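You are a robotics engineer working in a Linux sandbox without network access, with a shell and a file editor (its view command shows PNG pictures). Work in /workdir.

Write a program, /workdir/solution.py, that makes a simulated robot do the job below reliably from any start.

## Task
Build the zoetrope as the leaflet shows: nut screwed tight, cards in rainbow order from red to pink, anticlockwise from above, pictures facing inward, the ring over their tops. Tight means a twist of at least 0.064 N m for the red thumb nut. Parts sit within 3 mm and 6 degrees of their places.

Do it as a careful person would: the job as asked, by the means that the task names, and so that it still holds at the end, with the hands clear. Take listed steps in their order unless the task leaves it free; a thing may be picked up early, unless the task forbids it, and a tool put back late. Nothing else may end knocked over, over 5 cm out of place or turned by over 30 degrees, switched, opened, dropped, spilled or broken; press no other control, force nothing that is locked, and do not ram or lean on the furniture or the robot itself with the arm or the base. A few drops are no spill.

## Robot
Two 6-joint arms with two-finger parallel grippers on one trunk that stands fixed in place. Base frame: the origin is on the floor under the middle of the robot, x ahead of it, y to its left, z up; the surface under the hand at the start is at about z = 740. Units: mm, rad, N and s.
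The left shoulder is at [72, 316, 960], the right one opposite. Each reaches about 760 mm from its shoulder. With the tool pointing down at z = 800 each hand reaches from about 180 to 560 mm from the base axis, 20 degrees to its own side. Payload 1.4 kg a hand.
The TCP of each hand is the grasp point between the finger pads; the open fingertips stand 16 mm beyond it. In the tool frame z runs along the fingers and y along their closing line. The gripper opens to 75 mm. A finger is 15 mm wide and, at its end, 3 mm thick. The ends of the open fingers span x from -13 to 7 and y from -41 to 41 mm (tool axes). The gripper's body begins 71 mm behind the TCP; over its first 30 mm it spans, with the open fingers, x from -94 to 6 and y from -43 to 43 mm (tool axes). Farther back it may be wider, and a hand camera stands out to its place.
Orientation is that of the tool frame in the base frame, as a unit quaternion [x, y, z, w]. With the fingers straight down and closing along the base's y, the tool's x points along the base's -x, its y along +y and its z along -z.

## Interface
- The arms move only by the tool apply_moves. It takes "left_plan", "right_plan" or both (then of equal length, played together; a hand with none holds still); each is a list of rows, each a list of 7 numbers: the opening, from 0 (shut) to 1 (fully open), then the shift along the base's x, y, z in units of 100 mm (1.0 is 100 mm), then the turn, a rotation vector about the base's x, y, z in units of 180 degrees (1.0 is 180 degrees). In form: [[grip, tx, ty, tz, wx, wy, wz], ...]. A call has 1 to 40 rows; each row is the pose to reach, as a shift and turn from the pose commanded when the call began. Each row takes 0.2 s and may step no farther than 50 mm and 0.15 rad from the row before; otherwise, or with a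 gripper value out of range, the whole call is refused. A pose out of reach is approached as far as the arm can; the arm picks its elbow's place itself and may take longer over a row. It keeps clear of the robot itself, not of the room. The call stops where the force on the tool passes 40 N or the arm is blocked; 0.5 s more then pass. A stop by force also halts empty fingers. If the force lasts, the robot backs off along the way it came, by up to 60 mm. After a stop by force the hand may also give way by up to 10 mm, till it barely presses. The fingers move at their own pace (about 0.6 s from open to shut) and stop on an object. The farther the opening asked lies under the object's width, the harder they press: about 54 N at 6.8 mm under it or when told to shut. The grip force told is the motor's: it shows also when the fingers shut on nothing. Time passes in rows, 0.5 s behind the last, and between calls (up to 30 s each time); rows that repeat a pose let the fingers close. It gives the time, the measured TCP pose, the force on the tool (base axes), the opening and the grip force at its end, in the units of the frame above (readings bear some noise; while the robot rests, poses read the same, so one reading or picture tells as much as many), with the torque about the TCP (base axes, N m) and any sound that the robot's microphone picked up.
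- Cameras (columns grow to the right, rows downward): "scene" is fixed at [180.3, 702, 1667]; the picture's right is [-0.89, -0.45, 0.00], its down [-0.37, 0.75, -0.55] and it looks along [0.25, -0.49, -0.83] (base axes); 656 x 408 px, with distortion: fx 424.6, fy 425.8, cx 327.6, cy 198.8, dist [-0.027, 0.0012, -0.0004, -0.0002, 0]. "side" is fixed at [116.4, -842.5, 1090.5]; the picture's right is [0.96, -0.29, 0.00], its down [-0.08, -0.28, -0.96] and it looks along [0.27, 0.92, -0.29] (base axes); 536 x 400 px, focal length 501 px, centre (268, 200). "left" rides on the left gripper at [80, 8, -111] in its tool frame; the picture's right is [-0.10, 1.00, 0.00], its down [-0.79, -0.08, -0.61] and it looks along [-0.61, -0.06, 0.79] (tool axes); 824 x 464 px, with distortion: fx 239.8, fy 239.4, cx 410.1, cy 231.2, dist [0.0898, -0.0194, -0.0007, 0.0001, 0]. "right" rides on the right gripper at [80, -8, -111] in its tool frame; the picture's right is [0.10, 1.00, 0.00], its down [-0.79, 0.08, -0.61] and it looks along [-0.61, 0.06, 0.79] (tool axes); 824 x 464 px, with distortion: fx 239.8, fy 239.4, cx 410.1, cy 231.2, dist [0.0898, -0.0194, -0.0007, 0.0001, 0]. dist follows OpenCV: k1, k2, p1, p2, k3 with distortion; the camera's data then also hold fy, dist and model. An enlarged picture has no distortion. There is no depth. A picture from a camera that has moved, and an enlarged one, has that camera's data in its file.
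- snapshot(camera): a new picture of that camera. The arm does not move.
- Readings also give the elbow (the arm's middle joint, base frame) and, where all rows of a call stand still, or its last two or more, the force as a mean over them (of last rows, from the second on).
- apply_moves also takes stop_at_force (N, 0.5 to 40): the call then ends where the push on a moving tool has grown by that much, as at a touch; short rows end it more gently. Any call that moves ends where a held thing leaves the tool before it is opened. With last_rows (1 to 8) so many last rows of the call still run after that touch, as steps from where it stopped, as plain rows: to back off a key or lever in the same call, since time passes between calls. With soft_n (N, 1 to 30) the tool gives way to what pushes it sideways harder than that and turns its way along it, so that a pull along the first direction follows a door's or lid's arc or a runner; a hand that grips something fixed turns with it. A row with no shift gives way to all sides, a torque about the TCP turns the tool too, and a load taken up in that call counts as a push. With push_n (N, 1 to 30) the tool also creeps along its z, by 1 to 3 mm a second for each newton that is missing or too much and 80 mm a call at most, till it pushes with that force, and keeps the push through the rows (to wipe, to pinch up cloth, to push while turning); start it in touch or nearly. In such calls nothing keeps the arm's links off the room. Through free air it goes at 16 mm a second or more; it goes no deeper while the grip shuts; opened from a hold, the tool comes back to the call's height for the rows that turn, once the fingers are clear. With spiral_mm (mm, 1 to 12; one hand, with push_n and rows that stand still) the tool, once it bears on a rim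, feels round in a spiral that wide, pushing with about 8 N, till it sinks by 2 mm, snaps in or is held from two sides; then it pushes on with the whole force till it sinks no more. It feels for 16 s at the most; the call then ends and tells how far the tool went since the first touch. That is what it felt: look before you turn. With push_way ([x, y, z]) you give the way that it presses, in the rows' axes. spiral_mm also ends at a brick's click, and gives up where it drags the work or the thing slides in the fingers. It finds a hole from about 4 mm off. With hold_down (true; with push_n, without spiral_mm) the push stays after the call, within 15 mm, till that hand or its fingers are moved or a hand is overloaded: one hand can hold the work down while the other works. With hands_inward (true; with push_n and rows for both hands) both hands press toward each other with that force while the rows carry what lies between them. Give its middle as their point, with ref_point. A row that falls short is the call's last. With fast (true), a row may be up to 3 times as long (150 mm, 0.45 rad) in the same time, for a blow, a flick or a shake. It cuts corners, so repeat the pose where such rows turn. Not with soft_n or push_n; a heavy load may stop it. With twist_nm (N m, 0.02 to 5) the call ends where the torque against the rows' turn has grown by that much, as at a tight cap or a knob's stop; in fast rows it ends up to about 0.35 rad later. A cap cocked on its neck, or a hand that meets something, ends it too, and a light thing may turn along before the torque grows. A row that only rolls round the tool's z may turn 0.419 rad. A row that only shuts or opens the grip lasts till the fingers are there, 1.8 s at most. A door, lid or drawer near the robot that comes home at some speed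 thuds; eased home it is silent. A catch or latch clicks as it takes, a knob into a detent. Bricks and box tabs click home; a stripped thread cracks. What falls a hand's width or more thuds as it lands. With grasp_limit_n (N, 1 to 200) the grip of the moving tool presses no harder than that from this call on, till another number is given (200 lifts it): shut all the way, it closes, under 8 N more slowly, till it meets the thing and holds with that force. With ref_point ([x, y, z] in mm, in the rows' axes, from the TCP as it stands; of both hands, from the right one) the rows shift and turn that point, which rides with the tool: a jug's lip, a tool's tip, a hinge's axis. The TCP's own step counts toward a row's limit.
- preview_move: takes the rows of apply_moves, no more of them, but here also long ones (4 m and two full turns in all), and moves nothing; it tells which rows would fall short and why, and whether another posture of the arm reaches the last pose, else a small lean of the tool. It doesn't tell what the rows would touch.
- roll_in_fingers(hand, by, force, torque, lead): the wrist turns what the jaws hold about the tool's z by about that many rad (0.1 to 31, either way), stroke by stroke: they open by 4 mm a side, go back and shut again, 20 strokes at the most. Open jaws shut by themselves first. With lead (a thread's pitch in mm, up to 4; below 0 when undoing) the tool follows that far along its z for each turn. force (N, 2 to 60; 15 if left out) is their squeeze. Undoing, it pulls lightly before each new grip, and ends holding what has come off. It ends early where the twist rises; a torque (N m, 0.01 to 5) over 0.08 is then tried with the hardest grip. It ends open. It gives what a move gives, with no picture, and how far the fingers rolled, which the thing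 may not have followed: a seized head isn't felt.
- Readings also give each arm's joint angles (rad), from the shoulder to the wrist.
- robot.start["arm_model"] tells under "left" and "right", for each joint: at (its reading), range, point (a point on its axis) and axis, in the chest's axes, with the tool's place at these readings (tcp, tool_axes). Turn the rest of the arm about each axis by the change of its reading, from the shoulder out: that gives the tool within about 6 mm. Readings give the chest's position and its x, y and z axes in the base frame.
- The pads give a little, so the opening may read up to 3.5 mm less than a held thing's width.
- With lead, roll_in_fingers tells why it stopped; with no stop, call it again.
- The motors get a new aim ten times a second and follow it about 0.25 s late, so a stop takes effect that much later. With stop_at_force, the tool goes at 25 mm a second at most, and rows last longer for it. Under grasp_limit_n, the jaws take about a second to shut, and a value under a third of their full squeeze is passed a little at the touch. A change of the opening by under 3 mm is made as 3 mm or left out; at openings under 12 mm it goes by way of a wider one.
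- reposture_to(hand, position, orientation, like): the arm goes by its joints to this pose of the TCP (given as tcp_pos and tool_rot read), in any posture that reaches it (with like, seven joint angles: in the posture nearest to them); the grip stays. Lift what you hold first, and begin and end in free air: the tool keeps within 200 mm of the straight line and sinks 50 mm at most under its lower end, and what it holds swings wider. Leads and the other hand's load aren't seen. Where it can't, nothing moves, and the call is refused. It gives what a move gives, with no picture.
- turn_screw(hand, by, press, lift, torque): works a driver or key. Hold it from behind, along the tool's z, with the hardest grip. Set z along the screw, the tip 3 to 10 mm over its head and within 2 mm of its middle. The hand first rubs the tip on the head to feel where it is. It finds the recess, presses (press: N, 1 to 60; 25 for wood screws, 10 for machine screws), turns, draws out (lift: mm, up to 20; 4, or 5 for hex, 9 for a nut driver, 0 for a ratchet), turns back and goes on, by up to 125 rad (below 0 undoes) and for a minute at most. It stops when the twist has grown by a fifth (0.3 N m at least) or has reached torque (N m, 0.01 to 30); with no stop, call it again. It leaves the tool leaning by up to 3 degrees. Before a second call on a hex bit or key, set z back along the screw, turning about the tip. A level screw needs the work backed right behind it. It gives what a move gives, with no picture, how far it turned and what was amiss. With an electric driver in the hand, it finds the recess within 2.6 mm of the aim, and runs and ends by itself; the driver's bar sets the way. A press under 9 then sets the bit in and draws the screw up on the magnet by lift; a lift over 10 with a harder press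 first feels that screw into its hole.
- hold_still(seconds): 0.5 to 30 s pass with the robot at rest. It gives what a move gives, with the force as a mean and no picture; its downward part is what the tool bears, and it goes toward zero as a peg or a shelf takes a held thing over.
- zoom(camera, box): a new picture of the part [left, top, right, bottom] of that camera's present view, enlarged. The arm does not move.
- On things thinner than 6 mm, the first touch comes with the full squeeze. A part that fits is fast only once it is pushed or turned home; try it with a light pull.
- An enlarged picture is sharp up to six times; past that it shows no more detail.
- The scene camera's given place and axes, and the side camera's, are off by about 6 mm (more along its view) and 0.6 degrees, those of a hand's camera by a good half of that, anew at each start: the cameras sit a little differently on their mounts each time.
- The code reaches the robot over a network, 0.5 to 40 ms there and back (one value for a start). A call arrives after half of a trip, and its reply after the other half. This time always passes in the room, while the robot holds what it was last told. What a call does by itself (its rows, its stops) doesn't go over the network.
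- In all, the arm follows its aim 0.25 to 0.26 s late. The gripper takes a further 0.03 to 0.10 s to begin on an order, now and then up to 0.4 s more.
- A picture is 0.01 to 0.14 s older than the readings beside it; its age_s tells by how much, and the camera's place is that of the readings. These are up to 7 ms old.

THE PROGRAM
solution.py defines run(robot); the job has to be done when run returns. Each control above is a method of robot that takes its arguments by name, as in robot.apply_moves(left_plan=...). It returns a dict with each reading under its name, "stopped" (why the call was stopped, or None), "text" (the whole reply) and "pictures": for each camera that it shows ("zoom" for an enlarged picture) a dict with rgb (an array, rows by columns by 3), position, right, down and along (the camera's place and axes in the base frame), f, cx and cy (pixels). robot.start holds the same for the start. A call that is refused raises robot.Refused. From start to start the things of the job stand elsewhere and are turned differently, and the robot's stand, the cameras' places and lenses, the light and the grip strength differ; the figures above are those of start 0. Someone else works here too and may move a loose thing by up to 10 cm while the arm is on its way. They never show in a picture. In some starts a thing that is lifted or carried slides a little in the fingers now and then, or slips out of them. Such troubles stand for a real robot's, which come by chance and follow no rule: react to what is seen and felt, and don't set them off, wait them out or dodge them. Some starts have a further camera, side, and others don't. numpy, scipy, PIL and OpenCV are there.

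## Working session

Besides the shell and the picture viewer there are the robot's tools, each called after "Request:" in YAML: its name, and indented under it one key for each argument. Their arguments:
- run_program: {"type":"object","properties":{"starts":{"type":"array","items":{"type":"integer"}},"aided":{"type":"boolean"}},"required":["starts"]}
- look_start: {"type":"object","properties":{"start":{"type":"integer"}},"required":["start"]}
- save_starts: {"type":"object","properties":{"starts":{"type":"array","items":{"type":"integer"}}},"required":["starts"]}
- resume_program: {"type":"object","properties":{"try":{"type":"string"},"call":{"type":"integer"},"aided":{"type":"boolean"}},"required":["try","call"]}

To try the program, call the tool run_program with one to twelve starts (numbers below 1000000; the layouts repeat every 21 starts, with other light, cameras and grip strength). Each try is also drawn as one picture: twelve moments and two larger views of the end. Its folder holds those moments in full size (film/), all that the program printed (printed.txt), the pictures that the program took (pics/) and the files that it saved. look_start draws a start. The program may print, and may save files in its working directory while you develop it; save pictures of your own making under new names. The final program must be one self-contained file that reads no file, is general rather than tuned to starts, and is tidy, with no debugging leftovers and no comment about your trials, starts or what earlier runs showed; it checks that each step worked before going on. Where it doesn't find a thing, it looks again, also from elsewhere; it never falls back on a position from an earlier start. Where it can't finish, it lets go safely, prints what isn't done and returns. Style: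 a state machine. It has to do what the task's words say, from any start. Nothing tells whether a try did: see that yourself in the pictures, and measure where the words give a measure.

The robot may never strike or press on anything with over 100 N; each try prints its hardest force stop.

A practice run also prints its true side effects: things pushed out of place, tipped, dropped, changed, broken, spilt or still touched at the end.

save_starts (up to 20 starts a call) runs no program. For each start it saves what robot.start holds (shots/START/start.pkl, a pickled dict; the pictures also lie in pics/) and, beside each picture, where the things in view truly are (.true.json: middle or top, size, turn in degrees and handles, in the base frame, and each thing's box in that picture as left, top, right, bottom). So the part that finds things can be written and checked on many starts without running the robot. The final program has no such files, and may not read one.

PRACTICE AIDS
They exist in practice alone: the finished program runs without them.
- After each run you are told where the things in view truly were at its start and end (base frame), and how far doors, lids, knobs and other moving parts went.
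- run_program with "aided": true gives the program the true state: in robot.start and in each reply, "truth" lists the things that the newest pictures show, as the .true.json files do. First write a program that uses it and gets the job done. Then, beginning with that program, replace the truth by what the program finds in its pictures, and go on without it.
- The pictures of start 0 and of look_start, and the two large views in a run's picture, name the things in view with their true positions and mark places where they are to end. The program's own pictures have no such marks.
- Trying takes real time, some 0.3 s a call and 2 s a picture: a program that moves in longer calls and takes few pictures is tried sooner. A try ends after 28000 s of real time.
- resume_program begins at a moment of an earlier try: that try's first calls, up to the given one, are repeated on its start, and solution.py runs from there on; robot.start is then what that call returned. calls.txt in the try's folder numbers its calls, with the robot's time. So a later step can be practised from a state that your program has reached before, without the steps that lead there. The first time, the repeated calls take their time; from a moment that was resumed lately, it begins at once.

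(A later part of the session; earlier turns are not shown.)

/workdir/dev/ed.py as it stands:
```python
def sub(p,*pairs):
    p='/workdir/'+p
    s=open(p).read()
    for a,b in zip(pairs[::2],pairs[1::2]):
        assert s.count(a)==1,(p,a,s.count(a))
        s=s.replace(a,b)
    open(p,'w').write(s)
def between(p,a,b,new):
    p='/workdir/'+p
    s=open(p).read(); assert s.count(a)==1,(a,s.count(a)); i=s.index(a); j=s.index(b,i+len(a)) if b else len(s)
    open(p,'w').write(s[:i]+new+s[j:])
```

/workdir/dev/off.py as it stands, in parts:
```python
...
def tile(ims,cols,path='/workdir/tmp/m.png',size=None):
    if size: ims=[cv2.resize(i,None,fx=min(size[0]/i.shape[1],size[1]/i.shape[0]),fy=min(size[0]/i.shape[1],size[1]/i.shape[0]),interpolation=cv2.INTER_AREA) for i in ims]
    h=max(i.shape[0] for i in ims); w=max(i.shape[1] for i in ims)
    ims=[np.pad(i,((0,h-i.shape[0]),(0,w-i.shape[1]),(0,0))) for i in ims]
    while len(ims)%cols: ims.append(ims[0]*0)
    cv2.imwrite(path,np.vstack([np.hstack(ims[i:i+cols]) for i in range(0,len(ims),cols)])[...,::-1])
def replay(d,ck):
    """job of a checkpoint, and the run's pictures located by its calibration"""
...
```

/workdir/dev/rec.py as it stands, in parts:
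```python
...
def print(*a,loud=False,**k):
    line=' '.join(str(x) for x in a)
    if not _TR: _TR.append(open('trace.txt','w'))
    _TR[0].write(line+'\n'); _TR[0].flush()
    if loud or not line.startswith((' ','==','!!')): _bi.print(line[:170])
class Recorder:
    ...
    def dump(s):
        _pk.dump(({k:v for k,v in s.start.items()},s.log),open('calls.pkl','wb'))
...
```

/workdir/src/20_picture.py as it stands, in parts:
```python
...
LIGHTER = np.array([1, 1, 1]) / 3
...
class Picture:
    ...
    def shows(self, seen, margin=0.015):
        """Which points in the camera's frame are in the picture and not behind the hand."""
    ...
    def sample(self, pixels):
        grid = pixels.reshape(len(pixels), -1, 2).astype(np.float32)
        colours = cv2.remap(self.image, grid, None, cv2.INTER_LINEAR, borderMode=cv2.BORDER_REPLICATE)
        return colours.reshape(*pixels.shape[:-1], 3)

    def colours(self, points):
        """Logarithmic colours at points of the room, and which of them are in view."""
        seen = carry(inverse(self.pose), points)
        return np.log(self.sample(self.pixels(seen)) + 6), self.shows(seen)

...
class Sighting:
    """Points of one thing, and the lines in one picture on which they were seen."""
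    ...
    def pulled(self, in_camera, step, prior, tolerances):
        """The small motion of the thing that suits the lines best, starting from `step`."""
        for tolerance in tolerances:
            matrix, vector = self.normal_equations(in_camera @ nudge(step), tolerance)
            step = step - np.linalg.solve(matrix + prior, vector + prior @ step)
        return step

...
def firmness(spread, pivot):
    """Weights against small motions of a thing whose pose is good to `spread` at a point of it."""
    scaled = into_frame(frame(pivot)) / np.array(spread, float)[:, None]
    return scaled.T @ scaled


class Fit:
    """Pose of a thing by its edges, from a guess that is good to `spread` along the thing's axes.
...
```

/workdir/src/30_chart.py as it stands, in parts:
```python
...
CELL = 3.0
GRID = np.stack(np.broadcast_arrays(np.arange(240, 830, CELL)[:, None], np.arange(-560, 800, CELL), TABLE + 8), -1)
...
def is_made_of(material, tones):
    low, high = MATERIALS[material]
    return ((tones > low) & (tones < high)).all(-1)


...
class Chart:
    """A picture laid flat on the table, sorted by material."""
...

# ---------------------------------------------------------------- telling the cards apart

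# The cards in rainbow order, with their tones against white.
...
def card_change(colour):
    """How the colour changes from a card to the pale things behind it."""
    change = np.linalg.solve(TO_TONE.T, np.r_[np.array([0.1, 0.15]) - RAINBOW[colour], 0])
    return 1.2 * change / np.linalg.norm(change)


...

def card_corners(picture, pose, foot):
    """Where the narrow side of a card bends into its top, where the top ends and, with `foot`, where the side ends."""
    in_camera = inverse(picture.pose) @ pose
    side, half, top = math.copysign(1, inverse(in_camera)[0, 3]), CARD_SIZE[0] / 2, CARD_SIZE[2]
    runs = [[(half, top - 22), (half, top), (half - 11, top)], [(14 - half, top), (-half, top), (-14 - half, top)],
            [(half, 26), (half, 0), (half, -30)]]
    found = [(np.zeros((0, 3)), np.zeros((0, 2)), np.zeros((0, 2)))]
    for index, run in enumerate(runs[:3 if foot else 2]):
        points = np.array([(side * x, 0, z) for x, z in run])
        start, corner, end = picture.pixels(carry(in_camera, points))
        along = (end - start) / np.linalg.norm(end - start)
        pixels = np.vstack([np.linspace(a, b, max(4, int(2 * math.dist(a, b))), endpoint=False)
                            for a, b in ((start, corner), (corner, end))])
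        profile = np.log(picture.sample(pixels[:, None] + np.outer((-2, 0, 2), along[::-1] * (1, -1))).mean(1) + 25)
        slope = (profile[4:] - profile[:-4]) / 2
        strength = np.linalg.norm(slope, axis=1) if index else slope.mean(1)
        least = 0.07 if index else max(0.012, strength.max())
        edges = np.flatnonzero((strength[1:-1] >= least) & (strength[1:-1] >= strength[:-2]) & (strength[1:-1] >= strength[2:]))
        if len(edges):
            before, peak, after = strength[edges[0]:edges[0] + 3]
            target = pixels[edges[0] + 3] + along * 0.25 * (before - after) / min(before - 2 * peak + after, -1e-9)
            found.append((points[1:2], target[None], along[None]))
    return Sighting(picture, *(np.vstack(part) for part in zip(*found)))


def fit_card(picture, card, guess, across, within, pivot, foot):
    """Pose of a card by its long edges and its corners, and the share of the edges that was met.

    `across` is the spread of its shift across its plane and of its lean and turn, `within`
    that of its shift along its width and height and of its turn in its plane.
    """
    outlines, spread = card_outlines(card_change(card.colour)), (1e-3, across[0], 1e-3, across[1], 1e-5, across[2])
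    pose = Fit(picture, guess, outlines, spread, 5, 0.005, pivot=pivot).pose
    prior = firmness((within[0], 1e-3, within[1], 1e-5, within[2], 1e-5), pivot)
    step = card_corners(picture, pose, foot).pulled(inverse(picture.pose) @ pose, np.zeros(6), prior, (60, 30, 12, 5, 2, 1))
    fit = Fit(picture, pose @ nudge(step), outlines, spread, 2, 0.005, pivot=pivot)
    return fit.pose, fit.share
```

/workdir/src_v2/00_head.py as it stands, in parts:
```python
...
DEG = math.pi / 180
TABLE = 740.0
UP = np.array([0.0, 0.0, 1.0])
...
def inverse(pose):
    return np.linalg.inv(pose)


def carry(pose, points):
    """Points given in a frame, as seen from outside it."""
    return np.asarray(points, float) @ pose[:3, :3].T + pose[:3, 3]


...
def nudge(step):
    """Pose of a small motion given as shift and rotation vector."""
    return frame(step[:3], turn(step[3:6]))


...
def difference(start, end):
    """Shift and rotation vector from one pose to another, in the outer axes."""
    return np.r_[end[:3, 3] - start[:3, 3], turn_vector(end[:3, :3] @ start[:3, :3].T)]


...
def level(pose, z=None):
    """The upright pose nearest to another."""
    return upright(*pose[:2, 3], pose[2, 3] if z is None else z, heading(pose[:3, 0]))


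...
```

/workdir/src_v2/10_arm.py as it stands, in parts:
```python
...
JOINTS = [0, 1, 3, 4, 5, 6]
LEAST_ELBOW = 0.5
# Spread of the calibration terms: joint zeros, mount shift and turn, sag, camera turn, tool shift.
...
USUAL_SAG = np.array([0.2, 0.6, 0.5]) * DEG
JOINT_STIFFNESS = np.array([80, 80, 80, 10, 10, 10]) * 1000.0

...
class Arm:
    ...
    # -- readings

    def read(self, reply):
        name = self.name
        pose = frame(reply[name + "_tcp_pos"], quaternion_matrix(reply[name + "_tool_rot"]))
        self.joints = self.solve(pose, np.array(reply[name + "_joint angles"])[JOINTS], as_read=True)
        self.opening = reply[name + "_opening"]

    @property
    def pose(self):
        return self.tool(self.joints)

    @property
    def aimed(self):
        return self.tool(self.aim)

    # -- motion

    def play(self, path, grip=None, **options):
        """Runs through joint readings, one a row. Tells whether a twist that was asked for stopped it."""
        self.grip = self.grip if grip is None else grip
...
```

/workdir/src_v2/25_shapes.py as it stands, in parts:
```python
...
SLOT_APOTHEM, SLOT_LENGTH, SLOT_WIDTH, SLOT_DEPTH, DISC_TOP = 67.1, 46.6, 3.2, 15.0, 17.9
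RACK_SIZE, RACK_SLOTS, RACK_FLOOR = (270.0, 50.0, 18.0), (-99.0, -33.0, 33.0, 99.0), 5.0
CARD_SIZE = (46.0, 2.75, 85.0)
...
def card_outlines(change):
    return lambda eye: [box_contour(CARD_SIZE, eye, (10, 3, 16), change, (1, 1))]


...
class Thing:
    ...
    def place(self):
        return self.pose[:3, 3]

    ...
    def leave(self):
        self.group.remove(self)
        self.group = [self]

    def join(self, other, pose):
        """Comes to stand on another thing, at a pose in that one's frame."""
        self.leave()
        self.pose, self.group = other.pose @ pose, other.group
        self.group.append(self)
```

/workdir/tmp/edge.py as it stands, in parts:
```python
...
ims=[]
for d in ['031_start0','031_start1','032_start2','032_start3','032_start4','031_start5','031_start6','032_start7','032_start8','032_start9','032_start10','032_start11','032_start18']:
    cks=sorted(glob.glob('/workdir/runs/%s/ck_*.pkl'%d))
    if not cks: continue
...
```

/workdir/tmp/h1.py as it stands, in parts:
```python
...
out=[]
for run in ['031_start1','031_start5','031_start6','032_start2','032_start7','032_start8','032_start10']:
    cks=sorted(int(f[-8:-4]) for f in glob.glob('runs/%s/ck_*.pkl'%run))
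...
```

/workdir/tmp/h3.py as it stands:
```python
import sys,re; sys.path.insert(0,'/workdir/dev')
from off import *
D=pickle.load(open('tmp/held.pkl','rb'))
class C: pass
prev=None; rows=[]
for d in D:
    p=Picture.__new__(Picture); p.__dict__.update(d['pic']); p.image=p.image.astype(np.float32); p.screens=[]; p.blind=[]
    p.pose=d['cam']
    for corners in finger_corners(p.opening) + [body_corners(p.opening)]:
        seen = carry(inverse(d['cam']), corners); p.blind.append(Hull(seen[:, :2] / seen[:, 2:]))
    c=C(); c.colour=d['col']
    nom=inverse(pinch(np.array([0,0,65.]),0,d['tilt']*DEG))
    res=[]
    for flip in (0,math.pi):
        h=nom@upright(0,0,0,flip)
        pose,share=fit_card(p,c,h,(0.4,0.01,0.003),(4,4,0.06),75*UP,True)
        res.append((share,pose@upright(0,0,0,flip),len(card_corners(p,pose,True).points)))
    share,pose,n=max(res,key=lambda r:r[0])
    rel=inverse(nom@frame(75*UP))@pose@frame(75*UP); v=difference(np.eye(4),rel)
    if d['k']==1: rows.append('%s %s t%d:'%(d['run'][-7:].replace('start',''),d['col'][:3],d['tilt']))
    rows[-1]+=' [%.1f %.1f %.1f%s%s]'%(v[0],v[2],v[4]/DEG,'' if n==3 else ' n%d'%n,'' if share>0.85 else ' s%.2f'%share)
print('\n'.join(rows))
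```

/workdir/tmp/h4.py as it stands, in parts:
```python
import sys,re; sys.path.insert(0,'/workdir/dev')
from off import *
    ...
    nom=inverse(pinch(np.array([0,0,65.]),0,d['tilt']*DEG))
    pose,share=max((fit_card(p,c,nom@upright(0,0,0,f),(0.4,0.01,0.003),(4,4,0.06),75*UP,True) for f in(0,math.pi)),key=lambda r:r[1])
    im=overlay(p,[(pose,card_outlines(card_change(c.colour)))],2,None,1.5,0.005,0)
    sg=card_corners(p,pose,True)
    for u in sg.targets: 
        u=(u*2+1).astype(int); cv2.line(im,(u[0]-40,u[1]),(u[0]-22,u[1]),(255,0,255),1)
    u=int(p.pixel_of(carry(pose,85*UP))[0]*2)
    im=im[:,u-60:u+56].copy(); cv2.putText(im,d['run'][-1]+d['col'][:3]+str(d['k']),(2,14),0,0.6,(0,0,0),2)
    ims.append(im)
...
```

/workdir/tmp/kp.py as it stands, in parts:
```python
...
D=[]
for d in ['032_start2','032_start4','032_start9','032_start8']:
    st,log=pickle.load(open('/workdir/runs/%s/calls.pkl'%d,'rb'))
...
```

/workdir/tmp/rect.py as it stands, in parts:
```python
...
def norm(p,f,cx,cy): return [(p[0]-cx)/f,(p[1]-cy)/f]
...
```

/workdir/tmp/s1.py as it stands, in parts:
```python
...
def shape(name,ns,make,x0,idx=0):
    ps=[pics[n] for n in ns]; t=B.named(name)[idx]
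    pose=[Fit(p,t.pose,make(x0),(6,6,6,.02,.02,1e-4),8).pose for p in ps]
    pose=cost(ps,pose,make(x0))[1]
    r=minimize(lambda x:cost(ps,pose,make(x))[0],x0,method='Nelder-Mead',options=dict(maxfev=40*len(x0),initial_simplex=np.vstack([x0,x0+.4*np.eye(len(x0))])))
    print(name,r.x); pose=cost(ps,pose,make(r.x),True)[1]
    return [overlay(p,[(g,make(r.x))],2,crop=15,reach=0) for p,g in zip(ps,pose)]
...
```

View /workdir/tmp/m.png

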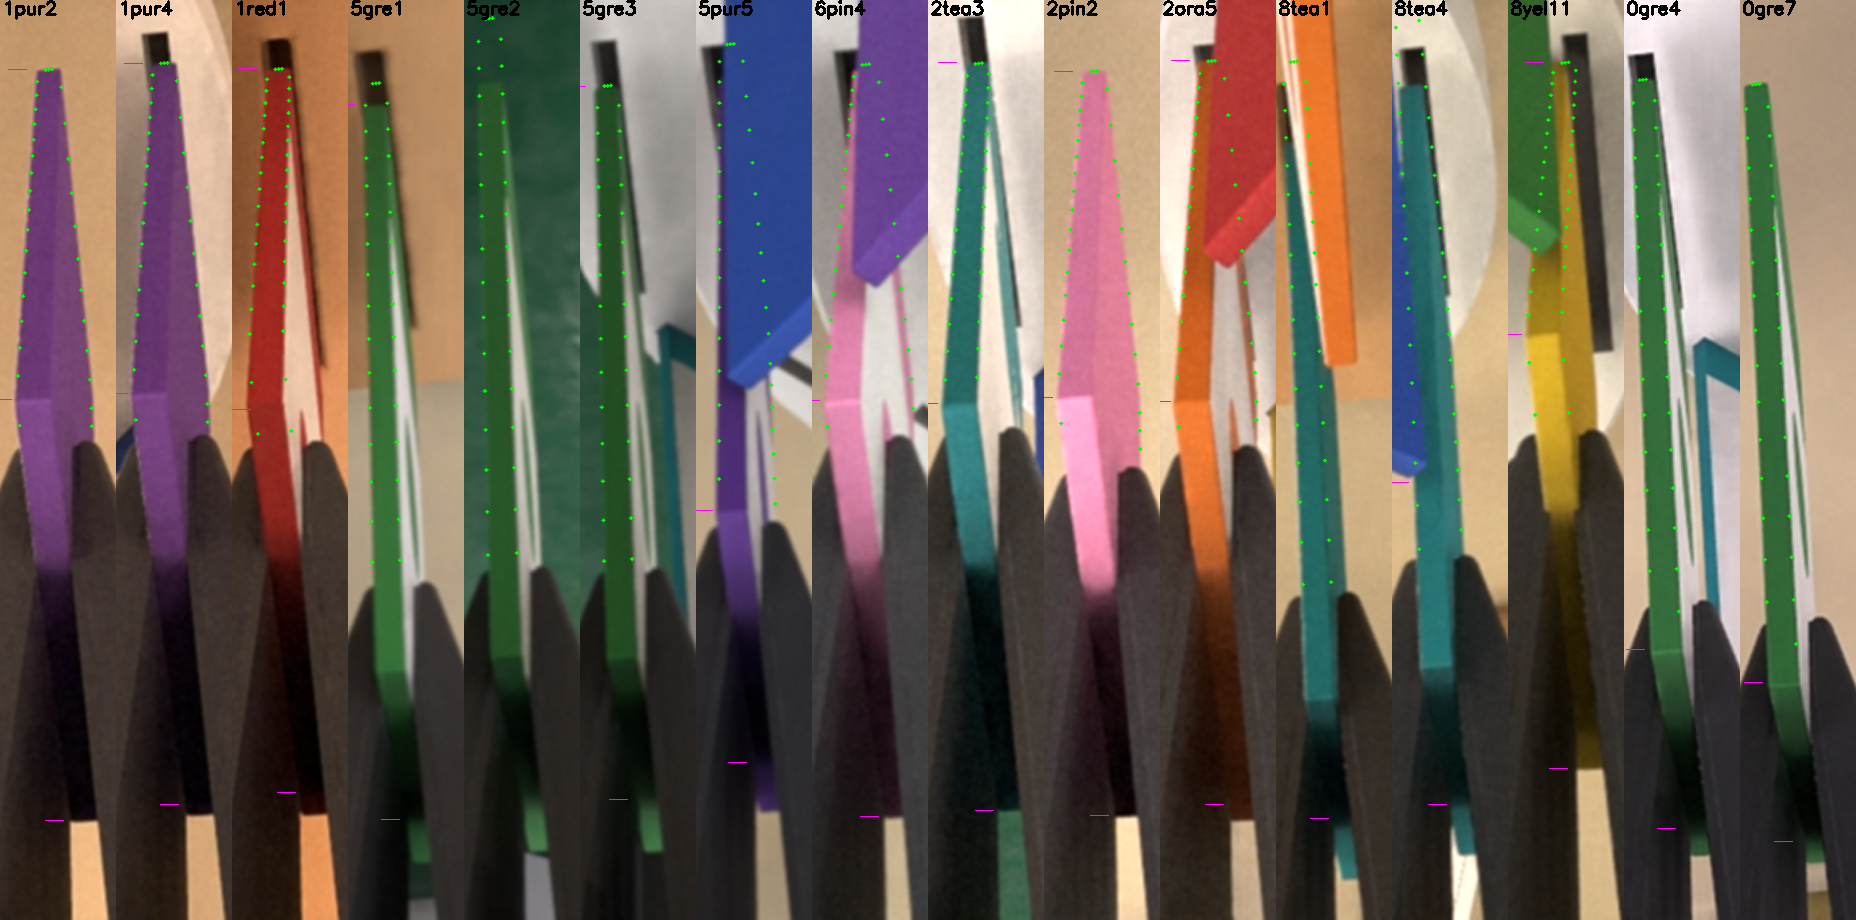

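```bash
cd /workdir && python3 - <<'E'
import sys; sys.path.insert(0,'/workdir/dev')
from ed import *
between('src/30_chart.py','def card_corners(','def fit_card(','''def first_step(picture, pixels, change, least):
    """The first sharp change of colour along a line of pixels half a pixel apart, or None."""
    across = (pixels[-1] - pixels[0])[::-1] * (1, -1) / math.dist(pixels[-1], pixels[0])
    profile = np.log(picture.sample(pixels[:, None] + np.outer((-2, 0, 2), across)).mean(1) + 25)
    sharp = (profile[10:-6] - profile[6:-10]) / 2 - (profile[16:] - profile[:-16]) / 8
    strength = np.linalg.norm(sharp, axis=1) if change is None else sharp @ change
    strong = np.flatnonzero(strength > max(least, (0.99 if change is LIGHTER else 0.5) * strength.max()))
    if not len(strong):
        return None
    peak = strong[0] + np.argmax(strength[strong[0]:strong[0] + 12])
    weights = np.clip(strength - 0.6 * strength[peak], 0, None) * (np.abs(np.arange(len(strength)) - peak) < 4)
    return weights @ pixels[8:-8] / weights.sum()


def card_corners(picture, pose, change):
    """Where the narrow side of a card begins, where it bends into the top, and where the top ends."""
    in_camera = inverse(picture.pose) @ pose
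    side, half, top = math.copysign(1, inverse(in_camera)[0, 3]), CARD_SIZE[0] / 2, CARD_SIZE[2]
    runs = [([(half, 28), (half, 0), (half, -34)], change, 0.015),
            ([(half, top - 22), (half, top), (half - 14, top)], LIGHTER, 0.005),
            ([(16 - half, top), (-half, top), (-18 - half, top)], None, 0.04)]
    found = [(np.zeros((0, 3)), np.zeros((0, 2)), np.zeros((0, 2)))]
    for run, sign, least in runs:
        points = np.array([(side * x, 0, z) for x, z in run])
        start, corner, end = picture.pixels(carry(in_camera, points))
        pixels = np.vstack([np.linspace(a, b, max(12, int(2 * math.dist(a, b))), endpoint=False)
                            for a, b in ((start, corner), (corner, end))])
        target = first_step(picture, pixels, sign, least)
        if target is not None and picture.shows(carry(in_camera, points[1:2]), None)[0]:
            found.append((points[1:2], target[None], (end - start)[None] / math.dist(start, end)))
    return Sighting(picture, *(np.vstack(part) for part in zip(*found)))


''')
between('src/30_chart.py','def fit_card(',None,'''def fit_card(picture, card, guess, across, within, pivot):
    """Pose of a card by its long edges and its corners, and the share of the edges that was met.

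    `across` is the spread of its shift across its plane and of its lean and turn, `within`
    that of its shift along its width and height and of its turn in its plane.
    """
    change, spread = card_change(card.colour), (1e-3, across[0], 1e-3, across[1], 1e-5, across[2])
    pose = Fit(picture, guess, card_outlines(change), spread, 5, 0.005, pivot=pivot).pose
    prior = firmness((within[0], 1e-3, within[1], 1e-5, within[2], 1e-5), pivot)
    step = card_corners(picture, pose, change).pulled(inverse(picture.pose) @ pose, np.zeros(6), prior, (60, 30, 12, 5, 2, 1))
    fit = Fit(picture, pose @ nudge(step), card_outlines(change), spread, 2, 0.005, pivot=pivot)
    return fit.pose, fit.share
''')
for f in('tmp/h3.py','tmp/h4.py'):
    s=open('/workdir/'+f).read().replace('75*UP,True','75*UP').replace('pose,True','pose,card_change(c.colour)'); open('/workdir/'+f,'w').write(s)
s=open('/workdir/tmp/h3.py').read().replace("print('\\n'.join(rows))","""
import re
for r in rows:
    v=np.array([[float(x) for x in m] for m in re.findall(r'\\[(-?[\\d.]+) (-?[\\d.]+) (-?[\\d.]+)',r)])
    if (np.ptp(v,axis=0)>(0.7,1.0,0.6)).any(): print(r)
""")
open('/workdir/tmp/h3.py','w').write(s)
E
time python3 tmp/h3.py
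```

```text
_1 yel t12: [0.2 -0.1 0.5 s0.81] [1.3 -1.1 0.1] [0.1 0.3 0.1]
_1 pin t0: [1.1 -2.4 0.5] [0.1 0.0 -0.2] [0.0 0.1 0.2 s0.75]
_1 red t0: [0.2 -0.2 -0.5] [1.7 -1.5 0.3 s0.84] [1.6 -1.4 0.4] [1.8 -1.5 0.2] [1.6 -1.4 0.4]
_5 gre t24: [2.0 2.4 -0.7] [1.2 3.2 -1.7 n2] [2.0 2.4 -0.8]
_5 pur t12: [1.7 0.1 -0.1] [2.0 -4.1 -0.4] [1.6 -3.7 -0.2 s0.74] [1.7 -3.9 -0.2] [-0.8 -1.7 0.9 n2 s0.58]
_5 red t0: [0.5 -1.0 0.4] [0.7 -1.4 0.1] [0.2 -3.5 0.1] [0.2 -3.4 0.2] [0.2 -3.5 0.1]
_6 red t0: [5.4 2.6 -0.4] [5.4 2.6 -0.7] [0.0 0.0 0.0 n1 s0.65] [6.7 0.1 -0.0]
_2 gre t24: [0.6 0.9 0.3] [0.8 1.0 0.1] [-1.4 2.6 -0.5]
_8 gre t0: [-0.1 2.2 0.3] [-0.1 -0.4 -1.4] [-0.2 -0.2 -1.2] [-0.3 -0.2 -1.2]
_8 yel t0: [0.3 -0.7 0.7] [0.4 -6.0 -3.3] [0.5 -6.2 -3.2] [0.5 -6.2 -3.2] [0.6 -6.2 -3.3] [0.5 -6.0 -3.3] [0.3 -5.9 -3.2 s0.79] [0.3 -5.9 -3.2] [0.5 -6.2 -3.2] [0.4 -5.9 -3.1 s0.64] [0.0 -5.5 -2.9 s0.49] [0.3 -5.9 -3.2] [0.4 -6.0 -3.2 s0.58]
10 gre t24: [-0.3 0.1 -1.3 n2 s0.74] [-2.6 1.3 -0.5] [-2.6 1.3 -0.5] [-3.1 1.5 -0.4] [-2.8 1.7 2.4] [-3.3 1.9 2.5] [-2.9 1.8 2.7] [-3.1 1.9 2.8] [-2.8 1.9 3.2] [-2.7 1.7 3.2] [-3.2 2.0 3.3] [-3.0 1.9 3.3] [-2.9 1.8 3.2]
real	0m19.732s
user	0m19.540s
sys	0m0.317s
```

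```bash
cd /workdir && sed -i "s/^want=.*/want=[('1','yellow',1),('1','yellow',2),('1','pink',1),('1','red',1),('6','red',3),('6','red',4),('2','green',2),('2','green',3),('10','green',1),('10','green',2),('5','green',1),('5','green',2),('8','yellow',1)]/; s/(u\[0\]-40,u\[1\]),(u\[0\]-22,u\[1\])/(u[0]-30,u[1]),(u[0],u[1])/; s/u-60:u+56/u-70:u+70/" tmp/h4.py && python3 tmp/h4.py
```

```text
(no output)
```

View /workdir/tmp/m.png

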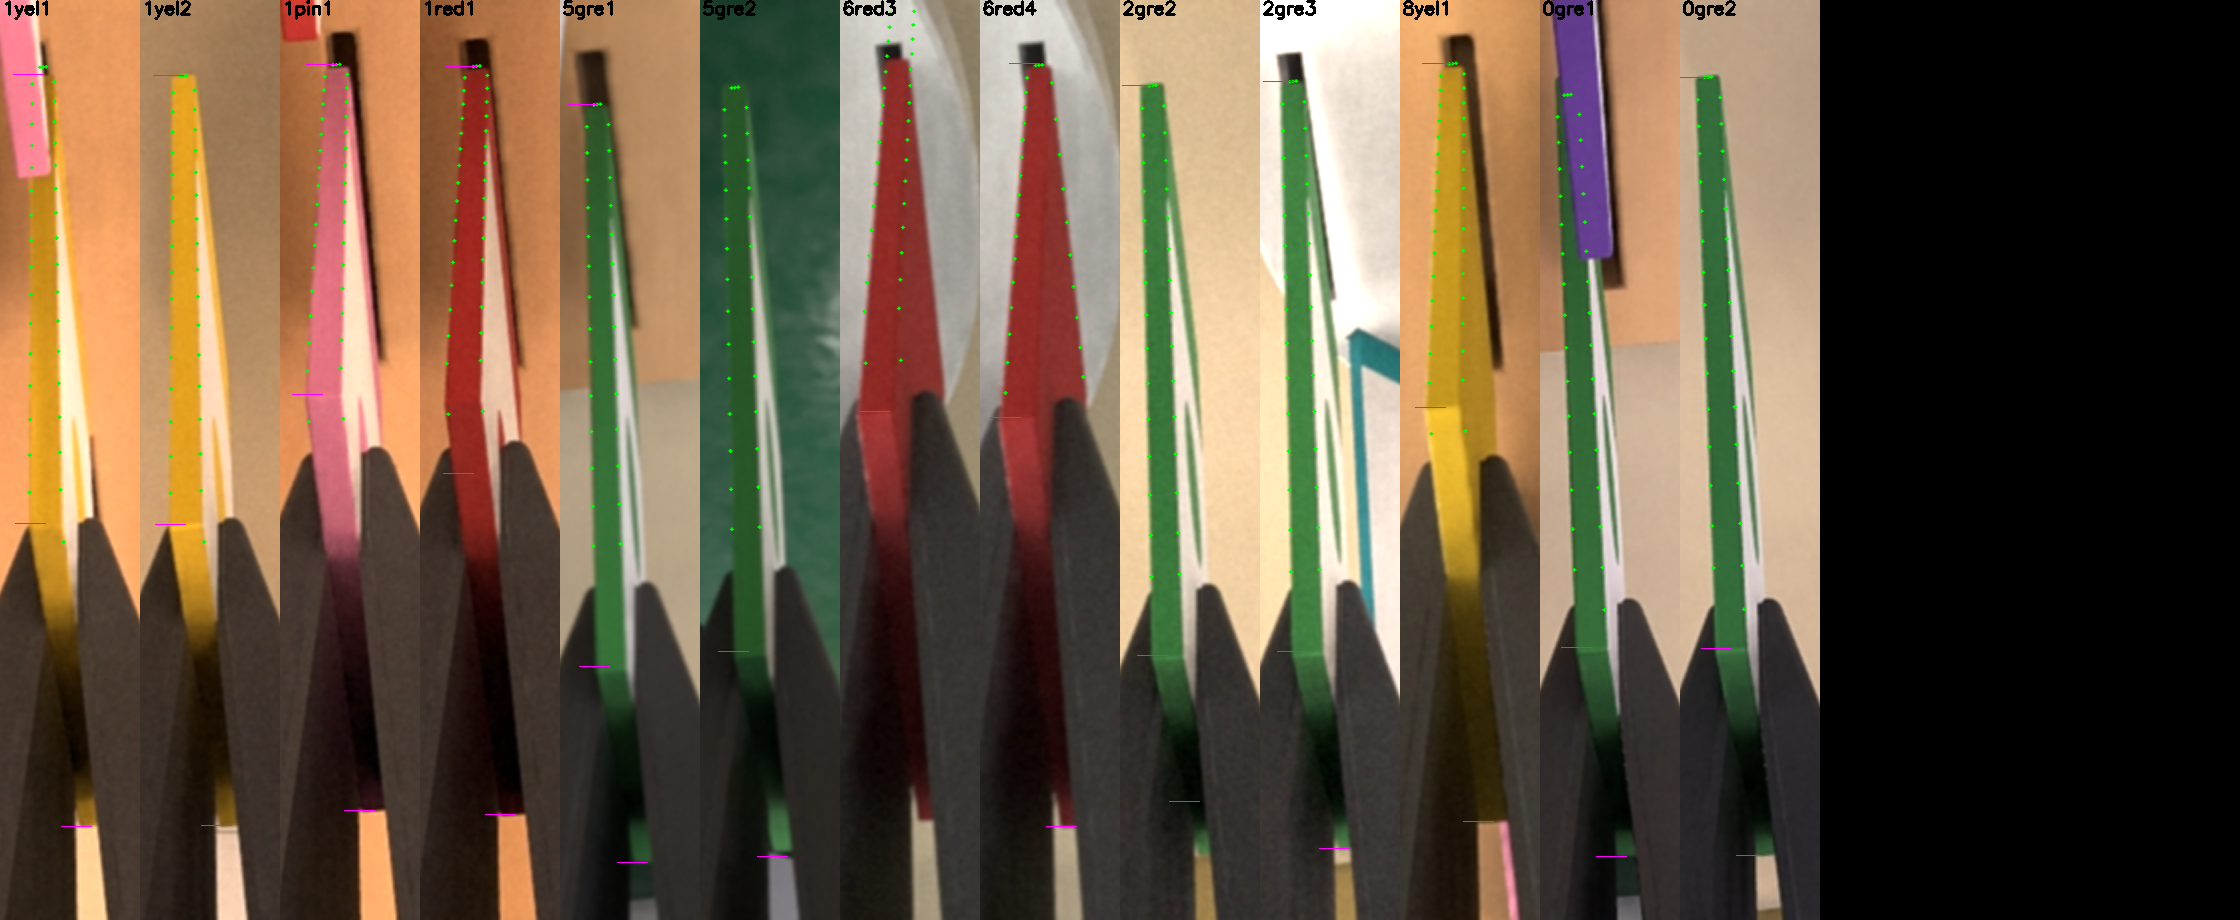

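```bash
cd /workdir && python3 - <<'E'
import sys; sys.path.insert(0,'/workdir/dev')
from ed import *
sub('src/10_arm.py','LEAST_ELBOW = 0.5','LEAST_ELBOW = 0.35','np.array([80, 80, 80, 10, 10, 10])','np.array([400, 400, 400, 10, 10, 10])',
'''    @property
    def held_up(self):''','''    def catch_up(self):
        """A stop leaves the aim unknown. In free air it is where the tool is."""
        step = difference(self.aimed, self.pose)
        if np.linalg.norm(step[:3]) > 4 or np.linalg.norm(step[3:]) > 1.5 * DEG:
            self.aim = self.joints.copy()

    @property
    def held_up(self):''')
sub('src/25_shapes.py','''RACK_SIZE, RACK_SLOTS, RACK_FLOOR = (270.0, 50.0, 18.0), (-99.0, -33.0, 33.0, 99.0), 5.0''',
'''RACK_SIZE, RACK_SLOTS, RACK_FLOOR, RACK_PLAY = (270.0, 50.0, 18.0), (-99.0, -33.0, 33.0, 99.0), 5.0, 7 * DEG''',
'''    @property
    def resting(self):
        """Its pose, set upright on the table."""
        return level(self.pose, TABLE)
''','''    @property
    def resting(self):
        """Its pose, with its group set upright on the table."""
        return level(self.pose, TABLE + self.place[2] - self.group[0].place[2])
''','''        self.group.remove(self)
        self.group = [self]
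''','''        if self is not self.group[0]:
            self.group.remove(self)
            self.group = [self]
''')
sub('src/30_chart.py','''# ---------------------------------------------------------------- telling the cards apart
''','''def table_room(pictures, things):
    """For each cell, how far it is from the table's edge and from whatever else is on it but the things."""
    charts = [Chart(picture, -8.0) for picture in pictures]
    weights = [chart.shown * chart.steepness for chart in charts]
    bare = sum(w * is_made_of("table", chart.tones) for w, chart in zip(weights, charts)) > 0.4 * sum(weights) + 1e-3
    bare = cv2.morphologyEx(bare.astype(np.uint8), cv2.MORPH_OPEN, np.ones((5, 5), np.uint8))
    _, labels, sizes, _ = cv2.connectedComponentsWithStats(bare)
    main = np.argwhere((sizes[:, cv2.CC_STAT_AREA] > 1500)[labels] & (bare > 0))
    top = cv2.fillConvexPoly(np.zeros_like(bare), cv2.convexHull(main[:, ::-1].astype(np.int32)), 1)
    for thing in things:
        local = np.abs(carry(inverse(thing.pose), GRID)[..., :2])
        if thing.name == "rack":
            bare |= (local < np.array(RACK_SIZE[:2]) / 2 + 45).all(-1)
        else:
            bare |= np.linalg.norm(local, axis=-1) < thing.kind.outer + 25
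    usable = cv2.morphologyEx(bare, cv2.MORPH_CLOSE, np.ones((9, 9), np.uint8)) & top
    return cv2.distanceTransform(np.pad(usable, 1), cv2.DIST_L2, 5)[1:-1, 1:-1] * CELL


# ---------------------------------------------------------------- telling the cards apart
''')
E
cat > tmp/t1.py <<'E'
import sys; sys.path.insert(0,'/workdir/dev')
from off import *
ims=[]; out={}
for d in ['031_start0','031_start1','032_start2','032_start3','032_start4','031_start5','031_start6','032_start7','032_start8','032_start9','032_start10','032_start11','032_start18']:
    cks=sorted(glob.glob('/workdir/runs/%s/ck_*.pkl'%d))
    if not cks: continue
    ck=int(cks[0][-8:-4])
    if ck>60: continue
    job,pics,log=replay(d,ck)
    P=[p for n,p in pics.items() if n<=ck and not p.zoom]
    for p in P: p.screens=[]
    room=table_room(P,[t for t in job.hands.things if t.name!='card']); out[int(d.split('start')[1])]=room
    acc=np.zeros(GRID.shape); w=np.zeros(GRID.shape[:2])
    for p in P:
        c,sh=p.colours(GRID-8*UP); rays=p.pose[:3,3]-GRID; st=(rays[...,2]/np.linalg.norm(rays,axis=-1))**8*sh
        acc+=np.exp(c)*st[...,None]; w+=st
    im=np.clip(acc/(w[...,None]+1e-9)*1.2,0,255).astype(np.uint8)
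    im[(room>0)&(room<5)]=(255,0,255); im[(room>68)&(room<72)]=(0,0,255)
    im=im[::-1,::-1].copy()
    cv2.putText(im,d,(10,15),0,0.5,(255,255,0))
    ims.append(im)
tile(ims,4); pickle.dump(out,open('tmp/rooms.pkl','wb'))
E
python3 tmp/t1.py
```

```text
(no output)
```

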